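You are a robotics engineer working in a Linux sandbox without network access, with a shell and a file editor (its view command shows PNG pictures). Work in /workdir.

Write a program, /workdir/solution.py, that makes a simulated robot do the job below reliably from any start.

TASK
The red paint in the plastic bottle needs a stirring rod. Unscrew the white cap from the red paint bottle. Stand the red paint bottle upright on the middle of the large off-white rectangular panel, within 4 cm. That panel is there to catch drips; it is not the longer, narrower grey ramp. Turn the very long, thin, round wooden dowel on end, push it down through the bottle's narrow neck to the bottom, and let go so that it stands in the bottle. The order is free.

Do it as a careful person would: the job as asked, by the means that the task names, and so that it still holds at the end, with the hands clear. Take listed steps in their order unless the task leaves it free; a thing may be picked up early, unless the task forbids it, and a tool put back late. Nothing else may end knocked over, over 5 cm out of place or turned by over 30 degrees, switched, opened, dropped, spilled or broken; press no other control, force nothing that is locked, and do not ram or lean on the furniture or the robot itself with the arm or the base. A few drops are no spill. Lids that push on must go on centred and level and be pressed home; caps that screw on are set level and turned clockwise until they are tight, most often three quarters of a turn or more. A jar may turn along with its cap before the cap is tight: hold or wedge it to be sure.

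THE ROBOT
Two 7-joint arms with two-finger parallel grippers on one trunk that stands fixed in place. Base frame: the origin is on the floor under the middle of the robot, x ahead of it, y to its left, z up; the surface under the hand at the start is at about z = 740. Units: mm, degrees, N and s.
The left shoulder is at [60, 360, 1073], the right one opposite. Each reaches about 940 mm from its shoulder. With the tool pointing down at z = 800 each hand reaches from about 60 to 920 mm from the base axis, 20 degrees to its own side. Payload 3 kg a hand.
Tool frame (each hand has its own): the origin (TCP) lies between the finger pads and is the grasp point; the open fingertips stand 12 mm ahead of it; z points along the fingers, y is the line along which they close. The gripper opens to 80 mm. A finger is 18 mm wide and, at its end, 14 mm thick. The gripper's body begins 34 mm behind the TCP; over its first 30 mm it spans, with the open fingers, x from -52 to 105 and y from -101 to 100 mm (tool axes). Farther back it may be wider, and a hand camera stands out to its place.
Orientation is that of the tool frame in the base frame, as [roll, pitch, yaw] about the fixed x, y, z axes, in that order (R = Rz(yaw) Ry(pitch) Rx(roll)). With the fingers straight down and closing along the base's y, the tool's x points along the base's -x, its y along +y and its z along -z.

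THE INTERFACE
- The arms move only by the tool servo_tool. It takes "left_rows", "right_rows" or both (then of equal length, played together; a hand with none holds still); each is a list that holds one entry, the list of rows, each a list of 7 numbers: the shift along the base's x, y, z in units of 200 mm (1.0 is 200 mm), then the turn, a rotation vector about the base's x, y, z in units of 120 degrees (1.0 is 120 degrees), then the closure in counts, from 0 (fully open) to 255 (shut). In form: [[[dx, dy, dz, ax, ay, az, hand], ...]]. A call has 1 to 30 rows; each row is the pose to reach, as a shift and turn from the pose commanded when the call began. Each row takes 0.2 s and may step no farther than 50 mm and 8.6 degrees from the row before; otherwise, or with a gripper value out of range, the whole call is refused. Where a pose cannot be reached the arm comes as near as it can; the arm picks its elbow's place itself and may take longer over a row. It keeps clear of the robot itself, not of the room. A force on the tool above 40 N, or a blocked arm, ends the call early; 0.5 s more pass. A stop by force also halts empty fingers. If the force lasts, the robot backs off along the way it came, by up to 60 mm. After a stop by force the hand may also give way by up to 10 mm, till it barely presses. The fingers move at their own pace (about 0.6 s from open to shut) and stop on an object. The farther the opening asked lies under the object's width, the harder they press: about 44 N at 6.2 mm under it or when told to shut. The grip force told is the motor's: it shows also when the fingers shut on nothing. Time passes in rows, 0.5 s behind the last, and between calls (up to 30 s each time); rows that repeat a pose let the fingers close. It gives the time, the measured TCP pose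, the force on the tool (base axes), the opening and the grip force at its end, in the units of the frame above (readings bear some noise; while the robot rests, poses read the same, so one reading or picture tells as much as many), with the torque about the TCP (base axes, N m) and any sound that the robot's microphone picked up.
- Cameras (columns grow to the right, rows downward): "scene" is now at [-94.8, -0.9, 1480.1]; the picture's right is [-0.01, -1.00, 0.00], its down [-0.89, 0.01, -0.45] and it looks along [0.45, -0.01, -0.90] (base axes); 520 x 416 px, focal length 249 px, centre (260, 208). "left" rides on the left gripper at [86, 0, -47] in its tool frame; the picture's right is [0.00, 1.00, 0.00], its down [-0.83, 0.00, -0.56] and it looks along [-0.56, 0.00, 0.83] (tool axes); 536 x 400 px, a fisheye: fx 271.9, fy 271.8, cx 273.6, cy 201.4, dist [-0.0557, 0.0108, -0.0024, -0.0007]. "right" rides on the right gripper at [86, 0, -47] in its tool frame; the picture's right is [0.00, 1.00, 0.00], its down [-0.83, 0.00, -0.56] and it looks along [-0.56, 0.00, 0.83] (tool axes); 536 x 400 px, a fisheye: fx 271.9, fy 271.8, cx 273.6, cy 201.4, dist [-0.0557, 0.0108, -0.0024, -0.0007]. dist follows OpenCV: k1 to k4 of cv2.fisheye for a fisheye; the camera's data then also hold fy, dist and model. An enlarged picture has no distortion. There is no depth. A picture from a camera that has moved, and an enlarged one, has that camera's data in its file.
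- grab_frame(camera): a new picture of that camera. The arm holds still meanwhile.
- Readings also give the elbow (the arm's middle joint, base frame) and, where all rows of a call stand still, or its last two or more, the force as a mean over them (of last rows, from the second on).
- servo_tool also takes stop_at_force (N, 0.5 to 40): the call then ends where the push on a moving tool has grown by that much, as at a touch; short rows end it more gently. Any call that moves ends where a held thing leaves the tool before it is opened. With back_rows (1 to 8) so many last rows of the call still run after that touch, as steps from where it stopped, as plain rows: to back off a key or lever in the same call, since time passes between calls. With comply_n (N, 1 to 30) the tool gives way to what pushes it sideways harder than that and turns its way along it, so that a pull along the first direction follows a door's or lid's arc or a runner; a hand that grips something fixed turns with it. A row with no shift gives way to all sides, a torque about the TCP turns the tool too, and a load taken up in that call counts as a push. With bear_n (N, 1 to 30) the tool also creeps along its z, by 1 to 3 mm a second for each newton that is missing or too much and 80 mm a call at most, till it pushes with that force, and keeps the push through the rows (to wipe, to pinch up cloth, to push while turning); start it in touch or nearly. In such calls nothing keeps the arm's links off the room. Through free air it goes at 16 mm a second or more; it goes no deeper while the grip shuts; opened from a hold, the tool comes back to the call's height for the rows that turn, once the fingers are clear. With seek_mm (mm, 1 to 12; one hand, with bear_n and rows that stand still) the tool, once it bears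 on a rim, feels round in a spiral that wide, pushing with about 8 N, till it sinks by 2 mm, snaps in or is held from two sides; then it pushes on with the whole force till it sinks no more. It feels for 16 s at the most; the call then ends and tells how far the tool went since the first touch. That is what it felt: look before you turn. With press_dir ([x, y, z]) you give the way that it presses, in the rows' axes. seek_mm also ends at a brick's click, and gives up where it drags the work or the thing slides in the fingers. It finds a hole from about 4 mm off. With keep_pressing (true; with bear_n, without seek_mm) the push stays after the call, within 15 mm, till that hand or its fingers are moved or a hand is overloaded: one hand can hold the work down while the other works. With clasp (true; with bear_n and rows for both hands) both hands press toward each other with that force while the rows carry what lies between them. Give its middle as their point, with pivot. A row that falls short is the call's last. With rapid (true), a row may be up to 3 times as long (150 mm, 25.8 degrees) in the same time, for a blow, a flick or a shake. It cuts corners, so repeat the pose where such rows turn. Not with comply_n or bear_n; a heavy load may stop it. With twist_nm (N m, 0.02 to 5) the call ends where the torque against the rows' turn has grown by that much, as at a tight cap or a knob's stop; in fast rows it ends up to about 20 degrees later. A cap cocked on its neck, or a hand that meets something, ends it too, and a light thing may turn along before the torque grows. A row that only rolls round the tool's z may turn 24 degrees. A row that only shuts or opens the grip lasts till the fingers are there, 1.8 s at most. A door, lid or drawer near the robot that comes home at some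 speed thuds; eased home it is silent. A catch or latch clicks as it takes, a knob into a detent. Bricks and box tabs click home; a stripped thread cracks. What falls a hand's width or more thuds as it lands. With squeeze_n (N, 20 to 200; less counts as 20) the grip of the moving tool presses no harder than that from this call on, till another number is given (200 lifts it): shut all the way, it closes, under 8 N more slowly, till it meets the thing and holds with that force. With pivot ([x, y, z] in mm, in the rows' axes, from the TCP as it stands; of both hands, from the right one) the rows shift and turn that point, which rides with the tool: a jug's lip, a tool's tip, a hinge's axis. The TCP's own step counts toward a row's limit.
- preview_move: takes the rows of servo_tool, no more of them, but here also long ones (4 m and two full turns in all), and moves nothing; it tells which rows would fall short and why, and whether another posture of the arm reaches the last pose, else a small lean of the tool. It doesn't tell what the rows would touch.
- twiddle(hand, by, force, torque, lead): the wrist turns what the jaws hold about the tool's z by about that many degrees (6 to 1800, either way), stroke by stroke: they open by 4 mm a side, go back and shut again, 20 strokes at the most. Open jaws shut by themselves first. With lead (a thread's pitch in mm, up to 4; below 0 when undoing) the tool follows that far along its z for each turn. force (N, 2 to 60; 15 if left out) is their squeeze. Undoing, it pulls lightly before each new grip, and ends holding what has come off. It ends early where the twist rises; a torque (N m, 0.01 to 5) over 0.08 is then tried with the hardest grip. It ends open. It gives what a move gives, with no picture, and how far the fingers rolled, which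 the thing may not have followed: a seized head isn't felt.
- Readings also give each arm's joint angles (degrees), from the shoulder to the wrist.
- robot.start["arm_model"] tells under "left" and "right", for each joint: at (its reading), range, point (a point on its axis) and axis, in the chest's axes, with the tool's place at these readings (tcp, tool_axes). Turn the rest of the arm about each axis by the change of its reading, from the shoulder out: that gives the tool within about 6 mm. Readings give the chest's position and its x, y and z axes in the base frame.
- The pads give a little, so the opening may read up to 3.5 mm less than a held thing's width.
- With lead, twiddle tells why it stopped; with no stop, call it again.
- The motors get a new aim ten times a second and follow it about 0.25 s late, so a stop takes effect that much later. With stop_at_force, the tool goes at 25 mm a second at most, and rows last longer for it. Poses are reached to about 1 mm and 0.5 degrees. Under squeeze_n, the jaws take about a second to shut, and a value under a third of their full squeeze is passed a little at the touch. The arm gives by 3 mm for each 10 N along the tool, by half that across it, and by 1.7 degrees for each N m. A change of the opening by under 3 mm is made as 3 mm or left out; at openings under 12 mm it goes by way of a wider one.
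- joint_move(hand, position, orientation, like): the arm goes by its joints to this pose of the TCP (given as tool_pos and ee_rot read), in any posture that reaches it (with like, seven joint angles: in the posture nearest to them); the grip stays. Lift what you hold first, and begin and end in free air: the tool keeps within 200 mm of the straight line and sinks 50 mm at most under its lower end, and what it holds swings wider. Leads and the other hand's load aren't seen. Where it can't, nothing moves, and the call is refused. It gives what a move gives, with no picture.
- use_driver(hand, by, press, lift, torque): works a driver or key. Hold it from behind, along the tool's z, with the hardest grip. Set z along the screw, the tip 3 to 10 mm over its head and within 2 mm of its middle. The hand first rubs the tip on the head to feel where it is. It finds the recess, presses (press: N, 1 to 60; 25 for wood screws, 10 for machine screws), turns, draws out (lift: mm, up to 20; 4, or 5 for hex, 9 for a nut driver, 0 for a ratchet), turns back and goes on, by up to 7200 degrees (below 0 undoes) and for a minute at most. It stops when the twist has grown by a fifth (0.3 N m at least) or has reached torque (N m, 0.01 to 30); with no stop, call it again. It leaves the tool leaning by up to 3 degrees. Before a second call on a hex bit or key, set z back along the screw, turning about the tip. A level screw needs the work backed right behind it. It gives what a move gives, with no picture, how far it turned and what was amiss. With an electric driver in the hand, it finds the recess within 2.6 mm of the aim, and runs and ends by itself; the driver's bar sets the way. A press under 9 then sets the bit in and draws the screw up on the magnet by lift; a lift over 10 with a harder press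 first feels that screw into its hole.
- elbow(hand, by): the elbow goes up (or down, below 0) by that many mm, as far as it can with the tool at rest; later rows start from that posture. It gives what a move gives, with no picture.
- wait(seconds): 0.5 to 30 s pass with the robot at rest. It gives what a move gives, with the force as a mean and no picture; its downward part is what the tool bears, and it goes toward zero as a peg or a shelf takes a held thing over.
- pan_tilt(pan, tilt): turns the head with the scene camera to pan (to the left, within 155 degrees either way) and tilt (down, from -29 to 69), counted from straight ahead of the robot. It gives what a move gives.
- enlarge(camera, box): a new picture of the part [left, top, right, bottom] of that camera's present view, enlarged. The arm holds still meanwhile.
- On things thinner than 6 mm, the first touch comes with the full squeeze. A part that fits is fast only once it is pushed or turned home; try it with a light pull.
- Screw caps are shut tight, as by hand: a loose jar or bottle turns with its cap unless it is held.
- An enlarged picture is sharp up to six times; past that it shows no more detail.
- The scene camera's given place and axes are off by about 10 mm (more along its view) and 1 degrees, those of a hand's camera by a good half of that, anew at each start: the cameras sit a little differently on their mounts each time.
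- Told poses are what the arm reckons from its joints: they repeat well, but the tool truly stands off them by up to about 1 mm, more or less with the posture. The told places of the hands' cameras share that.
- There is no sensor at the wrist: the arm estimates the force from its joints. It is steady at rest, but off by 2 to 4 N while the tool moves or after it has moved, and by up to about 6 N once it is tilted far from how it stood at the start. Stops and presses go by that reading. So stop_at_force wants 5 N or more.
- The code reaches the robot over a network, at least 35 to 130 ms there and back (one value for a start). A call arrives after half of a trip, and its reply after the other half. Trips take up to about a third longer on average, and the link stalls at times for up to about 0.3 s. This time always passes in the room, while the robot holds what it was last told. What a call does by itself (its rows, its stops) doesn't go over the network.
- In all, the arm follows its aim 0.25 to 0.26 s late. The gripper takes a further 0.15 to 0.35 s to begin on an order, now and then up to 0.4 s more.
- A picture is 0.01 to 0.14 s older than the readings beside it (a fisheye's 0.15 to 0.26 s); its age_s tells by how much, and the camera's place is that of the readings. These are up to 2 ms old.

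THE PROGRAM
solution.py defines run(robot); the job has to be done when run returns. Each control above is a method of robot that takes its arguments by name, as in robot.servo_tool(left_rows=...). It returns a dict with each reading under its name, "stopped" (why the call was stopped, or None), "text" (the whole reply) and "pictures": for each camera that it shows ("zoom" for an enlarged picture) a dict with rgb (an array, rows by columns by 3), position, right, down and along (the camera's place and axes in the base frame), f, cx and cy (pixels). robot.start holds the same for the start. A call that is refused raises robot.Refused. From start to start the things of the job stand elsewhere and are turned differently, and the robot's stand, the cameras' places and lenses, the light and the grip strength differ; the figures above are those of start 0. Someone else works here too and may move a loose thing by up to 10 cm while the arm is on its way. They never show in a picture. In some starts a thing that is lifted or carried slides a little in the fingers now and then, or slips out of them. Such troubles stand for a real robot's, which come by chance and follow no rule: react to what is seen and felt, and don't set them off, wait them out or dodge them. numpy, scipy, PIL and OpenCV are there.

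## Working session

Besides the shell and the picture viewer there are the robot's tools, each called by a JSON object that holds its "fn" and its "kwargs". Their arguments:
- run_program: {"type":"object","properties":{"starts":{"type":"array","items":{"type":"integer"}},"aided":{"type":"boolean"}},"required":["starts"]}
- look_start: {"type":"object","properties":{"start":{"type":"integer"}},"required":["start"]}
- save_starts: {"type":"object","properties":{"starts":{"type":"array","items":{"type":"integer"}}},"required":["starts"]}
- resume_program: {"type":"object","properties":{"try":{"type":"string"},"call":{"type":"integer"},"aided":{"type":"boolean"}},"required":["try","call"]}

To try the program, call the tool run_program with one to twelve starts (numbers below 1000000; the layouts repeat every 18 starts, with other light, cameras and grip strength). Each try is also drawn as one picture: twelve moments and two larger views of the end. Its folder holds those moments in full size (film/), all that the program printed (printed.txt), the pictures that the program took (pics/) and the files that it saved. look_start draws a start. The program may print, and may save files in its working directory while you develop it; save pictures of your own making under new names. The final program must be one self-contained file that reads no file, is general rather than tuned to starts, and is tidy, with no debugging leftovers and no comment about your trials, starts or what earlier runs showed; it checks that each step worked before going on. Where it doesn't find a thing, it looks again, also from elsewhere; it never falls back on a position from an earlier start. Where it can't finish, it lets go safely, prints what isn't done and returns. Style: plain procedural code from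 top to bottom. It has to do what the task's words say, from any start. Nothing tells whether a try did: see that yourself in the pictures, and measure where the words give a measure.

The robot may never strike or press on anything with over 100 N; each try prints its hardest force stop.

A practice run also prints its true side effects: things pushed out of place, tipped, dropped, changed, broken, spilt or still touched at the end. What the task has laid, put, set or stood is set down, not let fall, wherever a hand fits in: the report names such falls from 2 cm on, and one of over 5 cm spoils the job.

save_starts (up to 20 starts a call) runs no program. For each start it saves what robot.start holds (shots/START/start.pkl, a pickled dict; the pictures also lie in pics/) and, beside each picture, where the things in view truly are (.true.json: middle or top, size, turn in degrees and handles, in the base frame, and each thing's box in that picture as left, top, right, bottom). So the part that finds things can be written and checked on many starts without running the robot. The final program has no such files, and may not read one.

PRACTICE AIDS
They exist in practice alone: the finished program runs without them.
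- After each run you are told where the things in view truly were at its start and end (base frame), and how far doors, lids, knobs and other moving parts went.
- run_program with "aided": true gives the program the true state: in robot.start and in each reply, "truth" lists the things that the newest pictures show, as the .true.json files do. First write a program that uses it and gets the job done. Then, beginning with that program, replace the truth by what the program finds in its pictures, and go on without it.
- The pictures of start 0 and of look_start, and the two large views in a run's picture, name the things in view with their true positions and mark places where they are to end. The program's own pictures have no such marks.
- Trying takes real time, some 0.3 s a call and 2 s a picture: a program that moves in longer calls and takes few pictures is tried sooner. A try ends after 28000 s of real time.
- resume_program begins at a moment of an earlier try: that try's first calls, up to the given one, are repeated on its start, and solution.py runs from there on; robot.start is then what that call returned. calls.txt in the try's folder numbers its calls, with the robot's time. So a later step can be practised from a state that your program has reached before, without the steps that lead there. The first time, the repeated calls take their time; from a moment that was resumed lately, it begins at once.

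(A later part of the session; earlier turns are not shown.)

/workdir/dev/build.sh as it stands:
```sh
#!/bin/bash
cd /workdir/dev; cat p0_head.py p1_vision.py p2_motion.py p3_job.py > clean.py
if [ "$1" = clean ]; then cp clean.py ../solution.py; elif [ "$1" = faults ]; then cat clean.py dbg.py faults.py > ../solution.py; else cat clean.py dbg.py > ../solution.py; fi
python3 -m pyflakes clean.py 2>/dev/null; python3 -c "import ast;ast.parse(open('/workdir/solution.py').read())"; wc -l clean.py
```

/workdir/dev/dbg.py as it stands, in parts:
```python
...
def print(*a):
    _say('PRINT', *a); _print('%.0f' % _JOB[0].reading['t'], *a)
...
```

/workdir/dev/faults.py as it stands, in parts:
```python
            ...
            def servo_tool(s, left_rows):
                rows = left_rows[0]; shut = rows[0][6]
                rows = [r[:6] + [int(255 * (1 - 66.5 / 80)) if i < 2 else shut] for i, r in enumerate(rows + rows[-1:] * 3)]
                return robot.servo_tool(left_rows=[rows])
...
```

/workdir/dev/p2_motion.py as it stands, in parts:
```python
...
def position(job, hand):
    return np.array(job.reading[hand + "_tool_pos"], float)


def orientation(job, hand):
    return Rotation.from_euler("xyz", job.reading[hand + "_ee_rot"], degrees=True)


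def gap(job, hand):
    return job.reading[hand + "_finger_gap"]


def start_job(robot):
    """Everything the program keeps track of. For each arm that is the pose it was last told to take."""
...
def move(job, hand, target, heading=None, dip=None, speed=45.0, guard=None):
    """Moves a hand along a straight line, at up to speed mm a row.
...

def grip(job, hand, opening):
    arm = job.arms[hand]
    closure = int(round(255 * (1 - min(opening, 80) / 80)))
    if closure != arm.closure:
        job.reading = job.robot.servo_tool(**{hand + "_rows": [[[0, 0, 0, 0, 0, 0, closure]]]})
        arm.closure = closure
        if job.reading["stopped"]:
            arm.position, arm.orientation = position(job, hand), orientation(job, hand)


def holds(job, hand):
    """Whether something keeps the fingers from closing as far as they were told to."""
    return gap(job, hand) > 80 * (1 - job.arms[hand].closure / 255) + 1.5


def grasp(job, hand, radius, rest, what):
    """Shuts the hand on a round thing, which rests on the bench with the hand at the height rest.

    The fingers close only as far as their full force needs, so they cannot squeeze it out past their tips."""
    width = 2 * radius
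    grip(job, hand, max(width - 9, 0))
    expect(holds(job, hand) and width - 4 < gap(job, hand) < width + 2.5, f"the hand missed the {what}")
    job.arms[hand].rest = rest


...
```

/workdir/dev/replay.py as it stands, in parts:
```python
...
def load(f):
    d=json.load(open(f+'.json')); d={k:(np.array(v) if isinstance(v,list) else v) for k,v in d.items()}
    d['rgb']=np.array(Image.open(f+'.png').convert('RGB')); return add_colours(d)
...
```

```bash
cd /workdir; python3 dev/slides.py 024 | cut -c1-420; python3 - <<'EOF'
import pickle,glob
for f in sorted(glob.glob('runs/017_*/log.pkl')+glob.glob('runs/024_*/log.pkl')):
    L=pickle.load(open(f,'rb'))
    g=[l['st']['left_grasp_force'] for l in L if 60<l['st']['left_finger_gap']<65]
    d=[l['st']['right_grasp_force'] for l in L if 2<l['st']['right_finger_gap']<6]
    print(f[5:17], round(sorted(g)[len(g)//2]), round(sorted(d)[len(d)//2]), end=' | ')
EOF
echo; grep -n -m3 -B4 "gap 6[23].* G[23]" runs/024_start128/trace.txt | head -12 | cut -c1-120; awk '$2>25 && $2<50' runs/024_start128/calls.txt | tr '\n' ';'
```

```text
024_start128 66 | inj ; body#9 dz-9 lag3 z747 ; inj ; body#13 dz-9 lag9 z747 ; body#0 dz-5 lag1 z756 ; body#0 dz-5 lag1 z755 ; inj ; body#8 dz-17 lag4 z740 ; body#0 dz-5 lag1 z755 ; inj ; body#9 dz-15 lag27 z741
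024_start129 13 | inj ; body#8 dz-16 lag47 z740
024_start131 30 | inj ; body#6 dz-18 lag12 z739 ; body#0 dz-5 lag0 z756 ; inj ; body#13 dz-16 lag47 z740
024_start132 83 | inj ; body#9 dz-15 lag22 z741 ; inj ; body#13 dz-16 lag7 z740 ; inj ; body#16 dz-9 lag7 z748 ; inj ; body#14 dz-16 lag10 z740
024_start133 91 | inj ; body#12 dz-9 lag3 z748 ; body#0 dz-5 lag3 z755 ; inj ; body#15 dz-15 lag15 z741 ; body#0 dz-5 lag0 z755 ; body#1 dz-8 lag1 z748 ; body#0 dz-5 lag0 z755 ; inj ; body#6 dz-12 lag0 z744 ; inj ; body#13 dz-17 lag1 z740 ; body#0 dz-5 lag1 z755 ; body#4 dz-10 lag6 z747
024_start134 72 | inj ; body#10 dz-9 lag6 z747 ; inj ; body#11 dz-17 lag2 z740 ; body#0 dz-5 lag1 z755 ; body#0 dz-5 lag3 z755 ; inj ; body#14 dz-8 lag12 z748 ; body#0 dz-13 lag1 z747 ; body#0 dz-5 lag1 z755 ; body#0 dz-5 lag2 z756 ; inj ; body#13 dz-210 lag109 z545
355 strides
017_start100 43 43 | 017_start101 31 31 | 017_start102 33 33 | 017_start103 27 27 | 017_start104 28 28 | 017_start105 35 35 | 017_start106 45 45 | 017_start107 31 31 | 017_start108 38 38 | 017_start109 44 44 | 017_start110 34 34 | 017_start111 34 34 | 024_start128 27 32 | 024_start129 29 35 | 024_start131 29 30 | 024_start132 31 31 | 024_start133 36 36 | 024_start134 43 43 | 
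30-  29.7 fit_bottle ({}, [480.5  35.7 740. ]) -> ([480.5  35.7 740. ], 0.95) < see_bottle
31-  31.2   l [480.9, 85.6, 807.8] F[-4.3, 1.2, 4.2] gap 80.0 G0.0 q 5 40 3 130 98 86 8  
32-  33.3   l [480.7, 35.7, 807.6] F[-3.7, -1.9, 2.5] gap 80.0 G0.1 q 8 41 7 128 103 82 9  
33-  34.3   l [480.4, 35.6, 797.6] F[-4.7, -3.6, 5.6] gap 80.0 G0.2 q 8 43 7 127 103 82 8  
34:  35.6   l [480.5, 35.7, 797.6] F[-3.9, -2.9, 5.4] gap 63.2 G26.4 q 8 43 7 126 102 83 8  
--
130- 181.6   r [479.3, -58.6, 1089.7] F[-1.0, -0.5, -0.6] gap 27.6 G0.1 q -34 -22 53 137 78 66 67  
131- 181.6 PIC 18 dowel_stands<w bottle[480.0, 37.0, 807.0] t0 panel[492.0, 364.0, 744.0] t0 dowel[479.0, 31.0, 884.0] t
132- 181.6 find_hanging_dowel  -> (272.38, -0.49) < dowel_stands
133- 181.6 dowel_stands  -> True < stand_dowel
134: 183.2   l [480.4, 36.7, 813.2] F[-4.9, -2.4, -2.4] gap 63.2 G26.1 q 8 40 7 128 103 82 9  
135- 183.2 PIC 19 carry<place_bottle bottle[480.0, 38.0, 822.0] t0 panel[492.0, 364.0, 744.0] t0 dowel[479.0, 31.0, 900.
16 27.9 s servo_tool;17 29.7 s servo_tool;18 29.8 s grab_frame;19 31.2 s servo_tool;20 33.3 s servo_tool;21 34.3 s servo_tool;22 35.6 s servo_tool;23 35.7 s grab_frame;24 36.0 s grab_frame;25 37.5 s servo_tool;26 38.7 s servo_tool;27 40.8 s servo_tool;28 42.0 s servo_tool;29 45.6 s servo_tool;30 46.9 s servo_tool;31 47.9 s servo_tool;32 49.0 s servo_tool;
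```

```bash
cd /workdir; cat > dev/exp_deep.py <<'EOF'


def run(robot):
    job = start_job(robot)
    arm = job.arms["left"]
    arm.heading, arm.dip = 270, 0
    def where():
        r = robot.grab_frame(camera="right")
        return [(t["centre"], t.get("tilt")) for t in r["truth"] if t["name"] == "red paint bottle"]
    for ask in (55, 55, 53, 52, 50, 46, 0, 55):
        grip(job, "left", ask); robot.wait(seconds=0.5)
        job.reading = robot.wait(seconds=0.5)
        print(ask, gap(job, "left"), job.reading["left_grasp_force"])
        grip(job, "left", 75)
    grip(job, "left", 80)
    start = arm.position.copy()
    for d in range(0, 26, 3):
        move(job, "left", start + (0, -d, 4), speed=3)
        print(d, position(job, "left"), where())
    grip(job, "left", 52); print(gap(job, "left"), job.reading["left_grasp_force"], where())
    robot.grab_frame(camera="left")
EOF
cat dev/p0_head.py dev/p1_vision.py dev/p2_motion.py dev/exp_deep.py > solution.py
```

```text
(no output)
```

{"fn": "resume_program", "kwargs": {"try": "024_start128", "call": 21, "aided": true}}

```text
start 128: the program ran to its end; ended at 87 s after 54 calls; force stops 0; side effects: paint red is still touched; picture: runs/025_start128/film.png
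truly, at the start (base frame, mm): red paint bottle middle [481.0, 37.0, 806.0], turned -3.0 degrees; spare floor panel middle [492.0, 364.0, 744.0], turned -66.0 degrees; wooden dowel middle [450.0, -222.0, 742.0], turned -30.0 degrees; spare wheel middle [670.0, -245.0, 751.0], turned -90.0 degrees; lid middle [481.0, 37.0, 862.0], turned -3.0 degrees; green battery middle [680.0, -350.0, 750.0], turned -86.0 degrees; far cab door middle [549.0, -545.0, 899.0], turned to 0.0 degrees (shut 0.0, open 80.0); model timber middle [750.0, -160.0, 747.0], turned -86.0 degrees; model timber middle [735.0, -138.0, 747.0], turned -85.0 degrees; model pallet middle [775.0, -255.0, 745.0], turned -99.0 degrees; model timber middle [760.0, -75.0, 747.0], turned -104.0 degrees; model skip middle [680.0, 5.0, 763.0], turned 0.0 degrees; paint brush middle [764.0, 291.0, 745.0], turned 5.0 degrees; model pallet middle [795.0, -375.0, 745.0], turned -69.0 degrees; blue model drum middle [895.0, -150.0, 771.0], turned -90.0 degrees; paint stirrer middle [791.0, 334.0, 744.0], turned -10.0 degrees
truly, at the end (base frame, mm): red paint bottle middle [480.0, 14.0, 807.0], turned -7.0 degrees; spare floor panel middle [492.0, 364.0, 744.0], turned -66.0 degrees; wooden dowel middle [450.0, -222.0, 742.0], turned -30.0 degrees; lid middle [481.0, 14.0, 863.0], turned -7.0 degrees; stray screw middle [632.0, -57.0, 742.0], turned -106.0 degrees; model skip middle [680.0, 5.0, 763.0], turned 0.0 degrees; stray screw middle [641.0, -181.0, 742.0], turned 20.0 degrees; model timber middle [760.0, -75.0, 747.0], turned -104.0 degrees; model timber middle [735.0, -138.0, 747.0], turned -85.0 degrees; spare wheel middle [670.0, -245.0, 751.0], turned -90.0 degrees; model timber middle [750.0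, -160.0, 747.0], turned -86.0 degrees; cup of nuts middle [805.0, 15.0, 770.0], turned -90.0 degrees; yellow duster middle [773.0, 156.0, 740.0], its own corners [[673.0, 260.0, 741.0], [667.0, 62.0, 741.0], [866.0, 56.0, 742.0], [872.0, 253.0, 741.0]], 100% lying open; model pallet middle [775.0, -255.0, 745.0], turned -99.0 degrees; paint brush middle [764.0, 291.0, 745.0], turned 5.0 degrees; green battery middle [680.0, -350.0, 750.0], turned -86.0 degrees
truly, parts that move: far cab door turns from 0 (shut) to 80 (open) degrees: 0 at the start, 0 to 0 on the way, 0 at the end
55 63.2 26.3
55 63.2 31.9
53 63.2 31.8
52 63.2 32.3
50 63.2 31.7
46 63.2 32.1
0 63.2 31.9
55 63.2 25.8
0 [480.5  35.6 801.6] [([480.0, 37.0, 806.0], 0)]
3 [480.8  33.4 801.4] [([480.0, 35.0, 806.0], 0)]
6 [481.2  30.2 801.6] [([480.0, 32.0, 806.0], 0)]
9 [481.3  27.2 801.7] [([480.0, 29.0, 806.0], 0)]
12 [480.6  24.2 801.8] [([480.0, 26.0, 806.0], 0)]
15 [480.6  21.4 802. ] [([480.0, 23.0, 806.0], 0)]
18 [480.9  18.1 802.2] [([480.0, 20.0, 806.0], 0)]
21 [481.1  15.2 802.2] [([479.0, 17.0, 806.0], 0)]
24 [481.2  12.2 802.2] [([479.0, 14.0, 806.0], 0)]
62.9 32.0 [([480.0, 14.0, 807.0], 0)]
```

```bash
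cd /workdir; grep -E "PIC.*(dowel_stands|carry<place|see_from|zoom|head)" runs/023_start124/trace.txt | sed -E 's/ panel\[[^]]*\] t0//; s/lid\[.*//' | cut -c1-140; for s in 120 121 122 123 124 125 126 127; do grep -E "measure_tip|touch_down.*insert" runs/023_start$s/trace.txt | cut -c1-110 | tr '\n' ' '; echo; done
```

```text
 191.9 PIC 21 dowel_stands<w bottle[483.0, 40.0, 807.0] t0 dowel[482.0, 34.0, 884.0] t3 
 193.0 PIC 22 carry<place_bottle bottle[483.0, 40.0, 820.0] t0 dowel[482.0, 34.0, 898.0] t3 
 195.6 PIC 23 carry<place_bottle bottle[480.0, 120.0, 821.0] t0 dowel[479.0, 114.0, 899.0] t3 
 198.2 PIC 24 carry<place_bottle bottle[478.0, 201.0, 822.0] t0 dowel[477.0, 194.0, 900.0] t3 
 200.4 PIC 25 carry<place_bottle bottle[477.0, 251.0, 829.0] t0 dowel[476.0, 245.0, 907.0] t3 
 205.2 PIC 26 carry<place_bottle bottle[475.0, 276.0, 807.0] t0 dowel[483.0, 287.0, 906.0] t15 
 215.4 PIC 28 carry<place_bottle bottle[474.0, 274.0, 828.0] t3 dowel[470.0, 271.0, 917.0] t14 
 217.3 PIC 29 carry<place_bottle bottle[474.0, 309.0, 830.0] t3 dowel[470.0, 306.0, 919.0] t14 
 219.9 PIC 30 carry<place_bottle bottle[472.0, 381.0, 830.0] t3 dowel[468.0, 379.0, 918.0] t14 
 219.9 PIC 31 see_panel_from_head<w bottle[472.0, 381.0, 830.0] t3 dowel[468.0, 378.0, 918.0] t14 
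 240.7 PIC 32 search<see_from_above bottle[474.0, 372.0, 814.0] t0 dowel[469.0, 364.0, 903.0] t17 
 160.1 PIC 18 measure_tip<w bottle[503.0, 41.0, 807.0] t0 panel[531.0, 474.0, 744.0] t0 dowel[503.0, -63.0, 10  162.0 PIC 19 measure_tip<w bottle[503.0, 41.0, 807.0] t0 panel[531.0, 474.0, 744.0] t0 dowel[444.0, -19.0, 99  165.9 PIC 20 measure_tip<w bottle[503.0, 41.0, 807.0] t0 panel[531.0, 474.0, 744.0] t0 dowel[572.0, -7.0, 995  167.9 find_hanging_dowel  -> (243.48, -0.30) < measure_tip  167.9 find_hanging_dowel  -> (306.20, -0.29) < measure_tip  167.9 measure_tip (, [   0.     9.5 -230.5]) -> [  -1.5   10.8 -230.9] < insert_dowel  187.8 touch_down (, right, 974.47) -> 0.53 < insert_dowel 
 188.0 PIC 24 measure_tip<w bottle[490.0, 41.0, 807.0] t0 panel[479.0, 492.0, 744.0] t0 dowel[489.0, -50.0, 10  189.9 PIC 25 measure_tip<w bottle[490.0, 41.0, 806.0] t0 panel[479.0, 492.0, 744.0] t0 dowel[425.0, -10.0, 99  193.5 PIC 26 measure_tip<w bottle[490.0, 41.0, 806.0] t0 panel[479.0, 492.0, 744.0] t0 dowel[554.0, -7.0, 996  195.5 find_hanging_dowel  -> (231.33, -0.22) < measure_tip  195.5 find_hanging_dowel  -> (310.42, -0.24) < measure_tip  195.5 measure_tip (, [   0.     9.5 -240.5]) -> [  -0.6   38.7 -239.2] < insert_dowel  215.6 touch_down (, right, 985.63) -> -0.03 < insert_dowel 
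 166.2 PIC 19 measure_tip<w bottle[481.0, 39.0, 806.0] t0 panel[508.0, 571.0, 744.0] t0 dowel[480.0, -64.0, 10  168.2 PIC 20 measure_tip<w bottle[481.0, 39.0, 807.0] t0 panel[508.0, 571.0, 744.0] t0 dowel[418.0, -24.0, 99  171.9 PIC 21 measure_tip<w bottle[481.0, 39.0, 806.0] t0 panel[508.0, 571.0, 744.0] t0 dowel[546.0, -20.0, 99  173.8 find_hanging_dowel  -> (240.13, -0.25) < measure_tip  173.8 find_hanging_dowel  -> (304.04, -0.26) < measure_tip  173.8 measure_tip (, [   0.     9.5 -170.5]) -> [   0.6   13.1 -173.4] < insert_dowel  194.3 touch_down (, right, 917.16) -> -0.46 < insert_dowel 
 171.8 PIC 20 measure_tip<w bottle[485.0, 38.0, 807.0] t0 panel[464.0, 434.0, 744.0] t0 dowel[484.0, -67.0, 10  173.8 PIC 21 measure_tip<w bottle[485.0, 38.0, 807.0] t0 panel[464.0, 434.0, 744.0] t0 dowel[418.0, -21.0, 99  177.6 PIC 22 measure_tip<w bottle[485.0, 38.0, 807.0] t0 panel[464.0, 434.0, 744.0] t0 dowel[547.0, -23.0, 98  179.6 find_hanging_dowel  -> (236.87, -0.24) < measure_tip  179.6 find_hanging_dowel  -> (299.65, -0.24) < measure_tip  179.6 measure_tip (, [   0.     9.5 -160.5]) -> [  -0.8   10.6 -165.2] < insert_dowel  199.2 touch_down (, right, 908.73) -> 1.47 < insert_dowel 
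 158.6 PIC 18 measure_tip<w bottle[483.0, 40.0, 807.0] t0 panel[475.0, 386.0, 744.0] t0 dowel[482.0, -64.0, 10  160.5 PIC 19 measure_tip<w bottle[483.0, 40.0, 807.0] t0 panel[475.0, 386.0, 744.0] t0 dowel[417.0, -20.0, 98  164.1 PIC 20 measure_tip<w bottle[483.0, 40.0, 807.0] t0 panel[475.0, 386.0, 744.0] t0 dowel[546.0, -20.0, 98  165.9 find_hanging_dowel  -> (238.15, -0.32) < measure_tip  165.9 find_hanging_dowel  -> (300.60, -0.33) < measure_tip  165.9 measure_tip (, [   0.     9.5 -165.5]) -> [  -0.     9.5 -175. ] < insert_dowel  185.7 touch_down (, right, 918.53) -> -0.03 < insert_dowel 
 167.3 PIC 21 measure_tip<w bottle[479.0, 37.0, 806.0] t0 panel[410.0, 251.0, 744.0] t0 dowel[479.0, -68.0, 10  169.1 PIC 22 measure_tip<w bottle[479.0, 37.0, 806.0] t0 panel[410.0, 251.0, 744.0] t0 dowel[420.0, -20.0, 99  172.9 PIC 23 measure_tip<w bottle[479.0, 37.0, 807.0] t0 panel[410.0, 251.0, 744.0] t0 dowel[549.0, -8.0, 995  175.0 find_hanging_dowel  -> (244.63, -0.24) < measure_tip  175.0 find_hanging_dowel  -> (307.51, -0.20) < measure_tip  175.0 measure_tip (, [   0.     9.5 -165.5]) -> [   1.6   11.3 -166. ] < insert_dowel  194.3 touch_down (, right, 909.60) -> 1.30 < insert_dowel 
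 163.2 PIC 19 measure_tip<w bottle[478.0, 40.0, 807.0] t0 panel[472.0, 371.0, 744.0] t0 dowel[477.0, -66.0, 10  165.1 PIC 20 measure_tip<w bottle[478.0, 40.0, 807.0] t0 panel[472.0, 371.0, 744.0] t0 dowel[413.0, -19.0, 99  168.8 PIC 21 measure_tip<w bottle[478.0, 40.0, 807.0] t0 panel[472.0, 371.0, 744.0] t0 dowel[541.0, -20.0, 99  170.8 find_hanging_dowel  -> (238.17, -0.22) < measure_tip  170.8 find_hanging_dowel  -> (300.75, -0.23) < measure_tip  170.8 measure_tip (, [   0.     9.5 -240.5]) -> [  -0.2   10.5 -241. ] < insert_dowel  190.5 touch_down (, right, 984.50) -> 1.30 < insert_dowel 
 189.9 PIC 23 measure_tip<w bottle[474.0, 48.0, 807.0] t0 panel[465.0, 433.0, 744.0] t0 dowel[475.0, -57.0, 10  191.6 PIC 24 measure_tip<w bottle[474.0, 48.0, 807.0] t0 panel[465.0, 433.0, 744.0] t0 dowel[420.0, -20.0, 99  195.2 PIC 25 measure_tip<w bottle[474.0, 48.0, 807.0] t0 panel[465.0, 433.0, 744.0] t0 dowel[548.0, -2.0, 996  197.2 find_hanging_dowel  -> (248.72, -0.20) < measure_tip  197.2 find_hanging_dowel  -> (309.88, -0.19) < measure_tip  197.2 measure_tip (, [   0.     9.5 -240.5]) -> [   2.4    8.4 -240.8] < insert_dowel  217.2 touch_down (, right, 984.28) -> -0.28 < insert_dowel 
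```

```bash
cd /workdir; python3 - <<'EOF'
p='dev/p2_motion.py'
s=open(p).read()
old=s[s.index('def grip('):s.index('def holds(')]
s=s.replace(old,'''def grip(job, hand, opening):
    """Takes the fingers to this opening. A stop by force halts them, and then they are told again."""
    arm = job.arms[hand]
    closure = int(round(255 * (1 - min(opening, 80) / 80)))
    if closure == arm.closure:
        return
    arm.closure = closure
    for _ in range(3):
        job.reading = job.robot.servo_tool(**{hand + "_rows": [[[0, 0, 0, 0, 0, 0, closure]]]})
        if not job.reading["stopped"]:
            return
        arm.position, arm.orientation = position(job, hand), orientation(job, hand)


''')
s=s.replace("max(width - 9, 0)","max(width - 12, 0)")
s=s.replace("The fingers close only as far as their full force needs, so they cannot squeeze it out past their tips.","The fingers are told to close only as far as their full force needs, lest they shoot it out past their tips.")
open(p,'w').write(s)
EOF
dev/build.sh; cat dev/sum.py | head -40
```

```text
1028 clean.py
import sys,glob,re,pickle,numpy as np
for d in sorted(sum([glob.glob(f'/workdir/runs/{a}*') for a in sys.argv[1:]],[]),key=lambda d:(d.split('/')[-1][:3],int(d.split('start')[-1]))):
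    try: T=open(d+'/trace.txt').read().split('\n')
    except Exception: print(d,'no trace'); continue
    out=[]; prev={}
    for i,l in enumerate(T):
        t=l[:6].strip()
        if 'PRINT' in l and 'stands on the panel with' not in l: out.append(t+l.split('PRINT')[1])
        if 'SOUND' in l or 'Traceback' in l: out.append(l.strip()[:140])
        if "out of reach" in l: out.append(t+' REACH '+l.split('reach')[-1][-120:])
        if 'stopped' in l and 'as much as was asked' not in l and 'left the tool' not in l: out.append(l[:230])
        if 'fit_bottle' in l and '< carry' in l:
            m=re.findall(r'\[([^\]]*)\]',l); a,b=[np.array(x.split(),float) for x in m[:2]]
            if np.abs(a-b).max()>3.2: out.append(f'{t} SLID {np.round(b-a,1)} at {a}')
        if 'measure_tip (' in l and '->' in l:
            m=re.findall(r'\[([^\]]*)\]',l)
            if len(m)>1:
                a,b=[np.array(x.split(),float) for x in m[:2]]
                if np.abs(a-b).max()>4.5: out.append(f'{t} TIP {np.round(b-a,1)}')
        if 'touch_down (' in l and '->' in l and abs(float(l.split('->')[1].split()[0]))>2.2: out.append(l.strip())
        if 'see_panel_from_head  -> None' in l: out.append(t+' head None')
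    print(d.split('/')[-1],'|',' ; '.join(out))
```

{"fn": "run_program", "kwargs": {"starts": [135,136,137,138,139,140,141,142,143,148], "aided": true}}

```text
start 135: the program ran to its end; ended at 287 s after 178 calls; force stops 0; side effects: none; picture: runs/026_start135/film.png
truly, at the start (base frame, mm): red paint bottle middle [415.0, 277.0, 806.0], turned -8.0 degrees; spare floor panel middle [456.0, 525.0, 744.0], turned 139.0 degrees; wooden dowel middle [450.0, -222.0, 742.0], turned -30.0 degrees; lid middle [415.0, 277.0, 862.0], turned -8.0 degrees; model skip middle [680.0, 5.0, 763.0], turned 0.0 degrees
truly, at the end (base frame, mm): red paint bottle middle [451.0, 524.0, 814.0], turned -8.0 degrees; spare floor panel middle [456.0, 525.0, 744.0], turned 139.0 degrees; wooden dowel middle [452.0, 530.0, 892.0], turned 178.0 degrees; lid middle [445.0, -68.0, 754.0], turned -123.0 degrees; model skip middle [680.0, 5.0, 763.0], turned 0.0 degrees; spare wheel middle [670.0, -245.0, 751.0], turned -90.0 degrees; model timber middle [735.0, -138.0, 747.0], turned -85.0 degrees
truly, parts that move: near cab door turns from 0 (shut) to 80 (open) degrees: 0 at the start, 0 to 0 on the way, 0 at the end; far cab door turns from 0 (shut) to 80 (open) degrees: 0 at the start, 0 to 0 on the way, 0 at the end; truck front wheels turns from 0 (shut) to 360 (open) degrees: -0 at the start, -0 to -0 on the way, -0 at the end; drill switch turns from 0 (shut) to 24 (open) degrees: -0 at the start, -0 to -0 on the way, -0 at the end
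149 Setback: the dowel is not where it was.
287 The open bottle stands on the panel with the dowel in it.

start 136: the program ran to its end; ended at 247 s after 155 calls; force stops 1, the hardest at 40 N; side effects: none; picture: runs/026_start136/film.png
truly, at the start (base frame, mm): red paint bottle middle [534.0, 103.0, 806.0], turned 145.0 degrees; spare floor panel middle [465.0, 285.0, 744.0], turned -127.0 degrees; wooden dowel middle [450.0, -222.0, 742.0], turned -30.0 degrees; lid middle [534.0, 103.0, 862.0], turned 145.0 degrees; paint brush middle [764.0, 291.0, 745.0], turned 5.0 degrees; paint stirrer middle [791.0, 334.0, 744.0], turned -10.0 degrees; model skip middle [680.0, 5.0, 763.0], turned 0.0 degrees; model timber middle [735.0, -138.0, 747.0], turned -85.0 degrees; model timber middle [750.0, -160.0, 747.0], turned -86.0 degrees; model timber middle [760.0, -75.0, 747.0], turned -104.0 degrees; spare wheel middle [670.0, -245.0, 751.0], turned -90.0 degrees; yellow duster middle [773.0, 156.0, 740.0], its own corners [[673.0, 260.0, 741.0], [667.0, 62.0, 741.0], [866.0, 56.0, 742.0], [872.0, 253.0, 741.0]], 100% lying open; mixing cup middle [870.0, 430.0, 770.0], turned -90.0 degrees; cup of nuts middle [805.0, 15.0, 770.0], turned -90.0 degrees; paint pot middle [895.0, 340.0, 763.0], turned -90.0 degrees
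truly, at the end (base frame, mm): red paint bottle middle [457.0, 284.0, 814.0], turned 145.0 degrees; spare floor panel middle [465.0, 285.0, 744.0], turned -127.0 degrees; wooden dowel middle [456.0, 290.0, 892.0], turned -179.0 degrees; lid middle [455.0, -71.0, 754.0], turned 29.0 degrees; model skip middle [680.0, 5.0, 763.0], turned 0.0 degrees; spare wheel middle [670.0, -245.0, 751.0], turned -90.0 degrees; model timber middle [735.0, -138.0, 747.0], turned -85.0 degrees; model timber middle [760.0, -75.0, 747.0], turned -104.0 degrees; model timber middle [750.0, -160.0, 747.0], turned -86.0 degrees
truly, parts that move: near cab door turns from 0 (shut) to 80 (open) degrees: 0 at the start, 0 to 0 on the way, 0 at the end; far cab door turns from 0 (shut) to 80 (open) degrees: 0 at the start, 0 to 0 on the way, 0 at the end; truck front wheels turns from 0 (shut) to 360 (open) degrees: -0 at the start, -0 to -0 on the way, -0 at the end
247 The open bottle stands on the panel with the dowel in it.

start 137: the program ran to its end; ended at 265 s after 171 calls; force stops 0; side effects: none; picture: runs/026_start137/film.png
truly, at the start (base frame, mm): red paint bottle middle [578.0, 136.0, 806.0], turned 126.0 degrees; spare floor panel middle [509.0, 434.0, 744.0], turned 58.0 degrees; wooden dowel middle [500.0, -222.0, 742.0], turned -30.0 degrees; lid middle [578.0, 136.0, 862.0], turned 126.0 degrees; spare wheel middle [720.0, -245.0, 751.0], turned -90.0 degrees; model skip middle [730.0, 5.0, 763.0], turned 0.0 degrees; model timber middle [785.0, -138.0, 747.0], turned -85.0 degrees; model timber middle [800.0, -160.0, 747.0], turned -86.0 degrees
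truly, at the end (base frame, mm): red paint bottle middle [513.0, 435.0, 814.0], turned 131.0 degrees; spare floor panel middle [509.0, 434.0, 744.0], turned 58.0 degrees; wooden dowel middle [513.0, 429.0, 892.0], turned 177.0 degrees; lid middle [474.0, -74.0, 754.0], turned 15.0 degrees; model skip middle [730.0, 5.0, 763.0], turned 0.0 degrees; spare wheel middle [720.0, -245.0, 751.0], turned -90.0 degrees
truly, parts that move: near cab door turns from 0 (shut) to 80 (open) degrees: 0 at the start, 0 to 0 on the way, 0 at the end; far cab door turns from 0 (shut) to 80 (open) degrees: 0 at the start, 0 to 0 on the way, 0 at the end; truck front wheels turns from 0 (shut) to 360 (open) degrees: -0 at the start, -0 to -0 on the way, -0 at the end
139 Setback: the dowel is not where it was.
265 The open bottle stands on the panel with the dowel in it.

start 138: the program ran to its end; ended at 262 s after 155 calls; force stops 0; side effects: none; picture: runs/026_start138/film.png
truly, at the start (base frame, mm): red paint bottle middle [547.0, 92.0, 806.0], turned -95.0 degrees; spare floor panel middle [531.0, 474.0, 744.0], turned -3.0 degrees; wooden dowel middle [500.0, -272.0, 742.0], turned -30.0 degrees; spare wheel middle [720.0, -295.0, 751.0], turned -90.0 degrees; lid middle [547.0, 92.0, 862.0], turned -95.0 degrees; model skip middle [730.0, -45.0, 763.0], turned 0.0 degrees; model timber middle [785.0, -188.0, 747.0], turned -85.0 degrees; model timber middle [800.0, -210.0, 747.0], turned -86.0 degrees; model timber middle [810.0, -125.0, 747.0], turned -104.0 degrees; green battery middle [730.0, -400.0, 750.0], turned -86.0 degrees; model pallet middle [825.0, -305.0, 745.0], turned -99.0 degrees; cup of nuts middle [855.0, -35.0,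 770.0], turned -90.0 degrees
truly, at the end (base frame, mm): red paint bottle middle [527.0, 477.0, 814.0], turned -97.0 degrees; spare floor panel middle [531.0, 474.0, 744.0], turned -3.0 degrees; wooden dowel middle [528.0, 471.0, 892.0], turned -177.0 degrees; lid middle [480.0, -69.0, 754.0], turned 148.0 degrees; model skip middle [730.0, -45.0, 763.0], turned 0.0 degrees
truly, parts that move: near cab door turns from 0 (shut) to 80 (open) degrees: 0 at the start, 0 to 0 on the way, 0 at the end; far cab door turns from 0 (shut) to 80 (open) degrees: 0 at the start, 0 to 0 on the way, 0 at the end; truck front wheels turns from 0 (shut) to 360 (open) degrees: -0 at the start, -0 to -0 on the way, -0 at the end; drill switch turns from 0 (shut) to 24 (open) degrees: -0 at the start, -0 to -0 on the way, -0 at the end
262 The open bottle stands on the panel with the dowel in it.

start 139: the program ran to its end; ended at 287 s after 174 calls; force stops 0; side effects: none; picture: runs/026_start139/film.png
truly, at the start (base frame, mm): red paint bottle middle [512.0, 330.0, 806.0], turned -118.0 degrees; spare floor panel middle [479.0, 492.0, 744.0], turned -139.0 degrees; wooden dowel middle [500.0, -172.0, 742.0], turned -30.0 degrees; lid middle [512.0, 330.0, 862.0], turned -118.0 degrees; model skip middle [730.0, 55.0, 763.0], turned 0.0 degrees
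truly, at the end (base frame, mm): red paint bottle middle [476.0, 488.0, 814.0], turned -117.0 degrees; spare floor panel middle [479.0, 492.0, 744.0], turned -139.0 degrees; wooden dowel middle [482.0, 489.0, 892.0], turned -178.0 degrees; lid middle [474.0, -67.0, 754.0], turned 127.0 degrees; model skip middle [730.0, 55.0, 763.0], turned 0.0 degrees; spare wheel middle [720.0, -195.0, 751.0], turned -90.0 degrees
truly, parts that move: near cab door turns from 0 (shut) to 80 (open) degrees: 0 at the start, 0 to 0 on the way, 0 at the end; far cab door turns from 0 (shut) to 80 (open) degrees: 0 at the start, 0 to 0 on the way, 0 at the end; truck front wheels turns from 0 (shut) to 360 (open) degrees: -0 at the start, -0 to -0 on the way, -0 at the end
287 The open bottle stands on the panel with the dowel in it.

start 140: the program ran to its end; ended at 295 s after 185 calls; force stops 0; side effects: none; picture: runs/026_start140/film.png
truly, at the start (base frame, mm): red paint bottle middle [540.0, 173.0, 806.0], turned 45.0 degrees; spare floor panel middle [508.0, 571.0, 744.0], turned 123.0 degrees; wooden dowel middle [450.0, -172.0, 742.0], turned -30.0 degrees; lid middle [540.0, 173.0, 862.0], turned 45.0 degrees; model skip middle [680.0, 55.0, 763.0], turned 0.0 degrees
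truly, at the end (base frame, mm): red paint bottle middle [511.0, 563.0, 814.0], turned 52.0 degrees; spare floor panel middle [508.0, 571.0, 744.0], turned 123.0 degrees; wooden dowel middle [505.0, 563.0, 892.0], turned 180.0 degrees; lid middle [436.0, -71.0, 754.0], turned -66.0 degrees; model skip middle [680.0, 55.0, 763.0], turned 0.0 degrees; spare wheel middle [670.0, -195.0, 751.0], turned -90.0 degrees; model timber middle [735.0, -88.0, 747.0], turned -85.0 degrees; model timber middle [750.0, -110.0, 747.0], turned -86.0 degrees; model timber middle [760.0, -25.0, 747.0], turned -104.0 degrees
truly, parts that move: near cab door turns from 0 (shut) to 80 (open) degrees: 0 at the start, 0 to 0 on the way, 0 at the end; far cab door turns from 0 (shut) to 80 (open) degrees: 0 at the start, 0 to 0 on the way, 0 at the end; truck front wheels turns from 0 (shut) to 360 (open) degrees: -0 at the start, -0 to -0 on the way, -0 at the end; drill switch turns from 0 (shut) to 24 (open) degrees: -0 at the start, -0 to -0 on the way, -0 at the end
295 The open bottle stands on the panel with the dowel in it.

start 141: the program ran to its end; ended at 264 s after 160 calls; force stops 0; side effects: none; picture: runs/026_start141/film.png
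truly, at the start (base frame, mm): red paint bottle middle [630.0, -131.0, 806.0], turned 89.0 degrees; spare floor panel middle [464.0, 434.0, 744.0], turned -109.0 degrees; wooden dowel middle [500.0, -272.0, 742.0], turned -30.0 degrees; lid middle [630.0, -131.0, 862.0], turned 89.0 degrees; far cab door middle [599.0, -595.0, 899.0], turned to 0.0 degrees (shut 0.0, open 80.0); spare wheel middle [720.0, -295.0, 751.0], turned -90.0 degrees; near cab door middle [425.0, -595.0, 899.0], turned to 0.0 degrees (shut 0.0, open 80.0); green battery middle [730.0, -400.0, 750.0], turned -86.0 degrees; model timber middle [785.0, -188.0, 747.0], turned -85.0 degrees; model timber middle [800.0, -210.0, 747.0], turned -86.0 degrees; paint brush middle [814.0, 241.0, 745.0], turned 5.0 degrees
truly, at the end (base frame, mm): red paint bottle middle [449.0, 430.0, 814.0], turned 89.0 degrees; spare floor panel middle [464.0, 434.0, 744.0], turned -109.0 degrees; wooden dowel middle [449.0, 423.0, 892.0], turned 179.0 degrees; lid middle [458.0, -70.0, 754.0], turned -27.0 degrees; model skip middle [730.0, -45.0, 763.0], turned 0.0 degrees
truly, parts that move: far cab door turns from 0 (shut) to 80 (open) degrees: 0 at the start, 0 to 0 on the way, 0 at the end; near cab door turns from 0 (shut) to 80 (open) degrees: 0 at the start, 0 to 0 on the way, 0 at the end; truck front wheels turns from 0 (shut) to 360 (open) degrees: -0 at the start, -0 to -0 on the way, -0 at the end
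264 The open bottle stands on the panel with the dowel in it.

start 142: the program ran to its end; ended at 243 s after 150 calls; force stops 0; side effects: none; picture: runs/026_start142/film.png
truly, at the start (base frame, mm): red paint bottle middle [441.0, 38.0, 806.0], turned 60.0 degrees; spare floor panel middle [475.0, 386.0, 744.0], turned -82.0 degrees; wooden dowel middle [450.0, -222.0, 742.0], turned -30.0 degrees; lid middle [441.0, 38.0, 862.0], turned 60.0 degrees; spare wheel middle [670.0, -245.0, 751.0], turned -90.0 degrees; model timber middle [735.0, -138.0, 747.0], turned -85.0 degrees; model timber middle [750.0, -160.0, 747.0], turned -86.0 degrees; green battery middle [680.0, -350.0, 750.0], turned -86.0 degrees; model skip middle [680.0, 5.0, 763.0], turned 0.0 degrees; model pallet middle [775.0, -255.0, 745.0], turned -99.0 degrees; model timber middle [760.0, -75.0, 747.0], turned -104.0 degrees; far cab door middle [549.0, -545.0, 899.0], turned to 0.0 degrees (shut 0.0, open 80.0); cup of nuts middle [805.0, 15.0, 770.0], turned -90.0 degrees; blue model drum middle [895.0, -150.0, 771.0], turned -90.0 degrees; model pallet middle [795.0, -375.0, 745.0], turned -69.0 degrees
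truly, at the end (base frame, mm): red paint bottle middle [474.0, 382.0, 814.0], turned 59.0 degrees; spare floor panel middle [475.0, 386.0, 744.0], turned -82.0 degrees; wooden dowel middle [468.0, 382.0, 892.0], turned -179.0 degrees; lid middle [453.0, -70.0, 754.0], turned -56.0 degrees; model skip middle [680.0, 5.0, 763.0], turned 0.0 degrees; spare wheel middle [670.0, -245.0, 751.0], turned -90.0 degrees; model timber middle [735.0, -138.0, 747.0], turned -85.0 degrees; model timber middle [760.0, -75.0, 747.0], turned -104.0 degrees
truly, parts that move: far cab door turns from 0 (shut) to 80 (open) degrees: 0 at the start, 0 to 0 on the way, 0 at the end; near cab door turns from 0 (shut) to 80 (open) degrees: 0 at the start, 0 to 0 on the way, 0 at the end; truck front wheels turns from 0 (shut) to 360 (open) degrees: -0 at the start, -0 to -0 on the way, -0 at the end
243 The open bottle stands on the panel with the dowel in it.

start 143: the program ran to its end; ended at 249 s after 152 calls; force stops 0; side effects: none; picture: runs/026_start143/film.png
truly, at the start (base frame, mm): red paint bottle middle [582.0, 156.0, 806.0], turned -97.0 degrees; spare floor panel middle [410.0, 251.0, 744.0], turned -82.0 degrees; wooden dowel middle [450.0, -172.0, 742.0], turned -30.0 degrees; lid middle [582.0, 156.0, 862.0], turned -97.0 degrees
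truly, at the end (base frame, mm): red paint bottle middle [412.0, 242.0, 814.0], turned -99.0 degrees; spare floor panel middle [410.0, 251.0, 744.0], turned -82.0 degrees; wooden dowel middle [412.0, 236.0, 892.0], turned 177.0 degrees; lid middle [439.0, -65.0, 754.0], turned 146.0 degrees; model skip middle [680.0, 55.0, 763.0], turned 0.0 degrees; spare wheel middle [670.0, -195.0, 751.0], turned -90.0 degrees; model timber middle [735.0, -88.0, 747.0], turned -85.0 degrees; model timber middle [750.0, -110.0, 747.0], turned -86.0 degrees; model timber middle [760.0, -25.0, 747.0], turned -104.0 degrees
truly, parts that move: near cab door turns from 0 (shut) to 80 (open) degrees: 0 at the start, 0 to 0 on the way, 0 at the end; far cab door turns from 0 (shut) to 80 (open) degrees: 0 at the start, 0 to 0 on the way, 0 at the end; truck front wheels turns from 0 (shut) to 360 (open) degrees: -0 at the start, -0 to -0 on the way, -0 at the end
248 The open bottle stands on the panel with the dowel in it.

start 148: the program ran to its end; ended at 234 s after 146 calls; force stops 0; side effects: none; picture: runs/026_start148/film.png
truly, at the start (base frame, mm): red paint bottle middle [567.0, -95.0, 806.0], turned 23.0 degrees; spare floor panel middle [435.0, 119.0, 744.0], turned -74.0 degrees; wooden dowel middle [450.0, -272.0, 742.0], turned -30.0 degrees; lid middle [567.0, -95.0, 862.0], turned 23.0 degrees; far cab door middle [549.0, -595.0, 899.0], turned to 0.0 degrees (shut 0.0, open 80.0); near cab door middle [375.0, -595.0, 899.0], turned to 0.0 degrees (shut 0.0, open 80.0); spare wheel middle [670.0, -295.0, 751.0], turned -90.0 degrees; green battery middle [680.0, -400.0, 750.0], turned -86.0 degrees; model skip middle [680.0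, -45.0, 763.0], turned 0.0 degrees; model truck middle [462.0, -807.0, 885.0], turned -90.0 degrees
truly, at the end (base frame, mm): red paint bottle middle [433.0, 113.0, 814.0], turned 19.0 degrees; spare floor panel middle [435.0, 119.0, 744.0], turned -74.0 degrees; wooden dowel middle [433.0, 119.0, 892.0], turned 179.0 degrees; lid middle [429.0, -182.0, 754.0], turned -96.0 degrees; model skip middle [680.0, -45.0, 763.0], turned 0.0 degrees; spare wheel middle [670.0, -295.0, 751.0], turned -90.0 degrees; model timber middle [735.0, -188.0, 747.0], turned -85.0 degrees; model timber middle [750.0, -210.0, 747.0], turned -86.0 degrees; model timber middle [760.0, -125.0, 747.0], turned -104.0 degrees
truly, parts that move: far cab door turns from 0 (shut) to 80 (open) degrees: 0 at the start, 0 to 0 on the way, 0 at the end; near cab door turns from 0 (shut) to 80 (open) degrees: 0 at the start, 0 to 0 on the way, 0 at the end; truck front wheels turns from 0 (shut) to 360 (open) degrees: -0 at the start, -0 to -0 on the way, -0 at the end
234 The open bottle stands on the panel with the dowel in it.
```

```bash
cd /workdir; python3 dev/sum.py 026 | cut -c1-420; for s in 135 137; do grep -E "PIC.*(see_dowel|look_for)|see_dowel (\(|RAISED)" runs/026_start$s/trace.txt | sed -E 's/bottle\[.*dowel\[/dowel[/; s/lid\[.*//' | head -7 | cut -c1-130; done; grep -B3 -A3 "passed its limit" runs/026_start136/trace.txt | cut -c1-150; grep -E "find_panel|see_panel|errors" runs/026_start141/trace.txt | cut -c1-120
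```

```text
026_start135 | 149.2 Setback: the dowel is not where it was.
026_start136 |  149.4   r [423.0, -265.2, 752.8] F[1.1, 0.7, 2.1] gap 27.7 G0.1 q -6 22 10 153 -44 5 -12 stopped in row 1 (right hand): the force on the tool passed its limit at 40 N (the readings are from after the  ; 174.0 TIP [ 0.1  5.5 -1. ]
026_start137 | 138.7 Setback: the dowel is not where it was.
026_start138 | 
026_start139 | 
026_start140 | 24.4 SLID [  0.2  -1.6 -12. ] at [541.3 174.5 756. ] ; 38.7 SLID [  0.2   0.  -16.3] at [542.3 173.7 756. ] ; 202.9 TIP [ 1.8 17.9 -2.6]
026_start141 | 
026_start142 | 
026_start143 | 
026_start148 | 168.5 TIP [-0.8  5.8 -3.6]
 140.4 PIC 17 search<look_for_dowel dowel[450.0, -222.0, 742.0] t90 
 146.8 PIC 18 see_dowel<w dowel[450.0, -222.0, 742.0] t90 
 146.8 see_dowel (, [ 421.7 -267.3], 240.38, 50.00, 25) -> ([ 425.5 -266.3], 240.20) < pinch_dowel
 149.2 PIC 19 see_dowel<w dowel[428.0, -296.0, 742.0] t90 
 149.2 see_dowel RAISED the dowel is not where it was
 159.9 PIC 20 search<look_for_dowel dowel[428.0, -296.0, 742.0] t90 
 166.5 PIC 21 see_dowel<w dowel[428.0, -296.0, 742.0] t90 
 129.8 PIC 16 search<look_for_dowel dowel[500.0, -222.0, 742.0] t90 
 136.3 PIC 17 see_dowel<w dowel[500.0, -222.0, 742.0] t90 
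 136.3 see_dowel (, [ 472.4 -265. ], 239.79, 50.00, 25) -> ([ 474.8 -265.5], 239.67) < pinch_dowel
 138.7 PIC 18 see_dowel<w dowel[557.0, -259.0, 742.0] t90 
 138.7 see_dowel RAISED the dowel is not where it was
 148.7 PIC 19 search<look_for_dowel dowel[557.0, -259.0, 742.0] t90 
 155.1 PIC 20 see_dowel<w dowel[557.0, -259.0, 742.0] t90 
 147.8 touch_down (, right, 752.00) -> 0.40 < pinch_dowel
 147.8 PIC 18 see_dowel<w bottle[480.0, 38.0, 807.0] t0 panel[465.0, 285.0, 744.0] t0 dowel[450.0, -222.0, 742.0] t90 lid[455.0, -71.0, 754.0] t0
 147.8 see_dowel (, [ 423.6 -264.5], 240.41, 50.00, 7) -> ([ 423.3 -264.4], 240.45) < pinch_dowel
 149.4   r [423.0, -265.2, 752.8] F[1.1, 0.7, 2.1] gap 27.7 G0.1 q -6 22 10 153 -44 5 -12 stopped in row 1 (right hand): the force on the tool passed 
 150.6   r [422.9, -265.1, 753.2] F[-0.7, 0.6, 4.4] gap 3.8 G30.5 q -6 22 10 154 -44 5 -12  
 152.4   r [423.6, -264.8, 779.7] F[-1.3, 0.6, 0.0] gap 3.8 G30.1 q -14 16 20 156 -36 9 -18  
 154.6   r [423.3, -263.9, 929.6] F[-1.4, 0.9, -0.4] gap 3.8 G29.3 q -22 -19 40 158 20 38 -60  
   5.2 find_panel  -> ([448. 428.], 68) < find_whole_panel
 243.1 PIC 39 see_panel_from_head<w bottle[449.0, 429.0, 824.0] t0 panel[464.0, 434.0, 744.0] t0 dowel[448.0, 423.0, 901
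 243.1 find_panel  -> ([460. 428.], 68) < see_panel_from_head
 243.1 see_panel_from_head  -> ([460. 428.], 68) < place_bottle
 264.3 find_panel  -> ([460. 432.], 68) < find_both
 264.3 errors ['[ 8.3 -2.  10.3]', '[-4.9  0.6  4.8]']
```

```bash
cd /workdir; cat dev/build.sh; dev/build.sh clean; wc -l solution.py; awk 'length>120' solution.py | wc -l; python3 -m pyflakes solution.py 2>&1 | head
```

```text
#!/bin/bash
cd /workdir/dev; cat p0_head.py p1_vision.py p2_motion.py p3_job.py > clean.py
if [ "$1" = clean ]; then cp clean.py ../solution.py; elif [ "$1" = faults ]; then cat clean.py dbg.py faults.py > ../solution.py; else cat clean.py dbg.py > ../solution.py; fi
python3 -m pyflakes clean.py 2>/dev/null; python3 -c "import ast;ast.parse(open('/workdir/solution.py').read())"; wc -l clean.py
1028 clean.py
1028 solution.py
0
python3.13: No module named pyflakes
```

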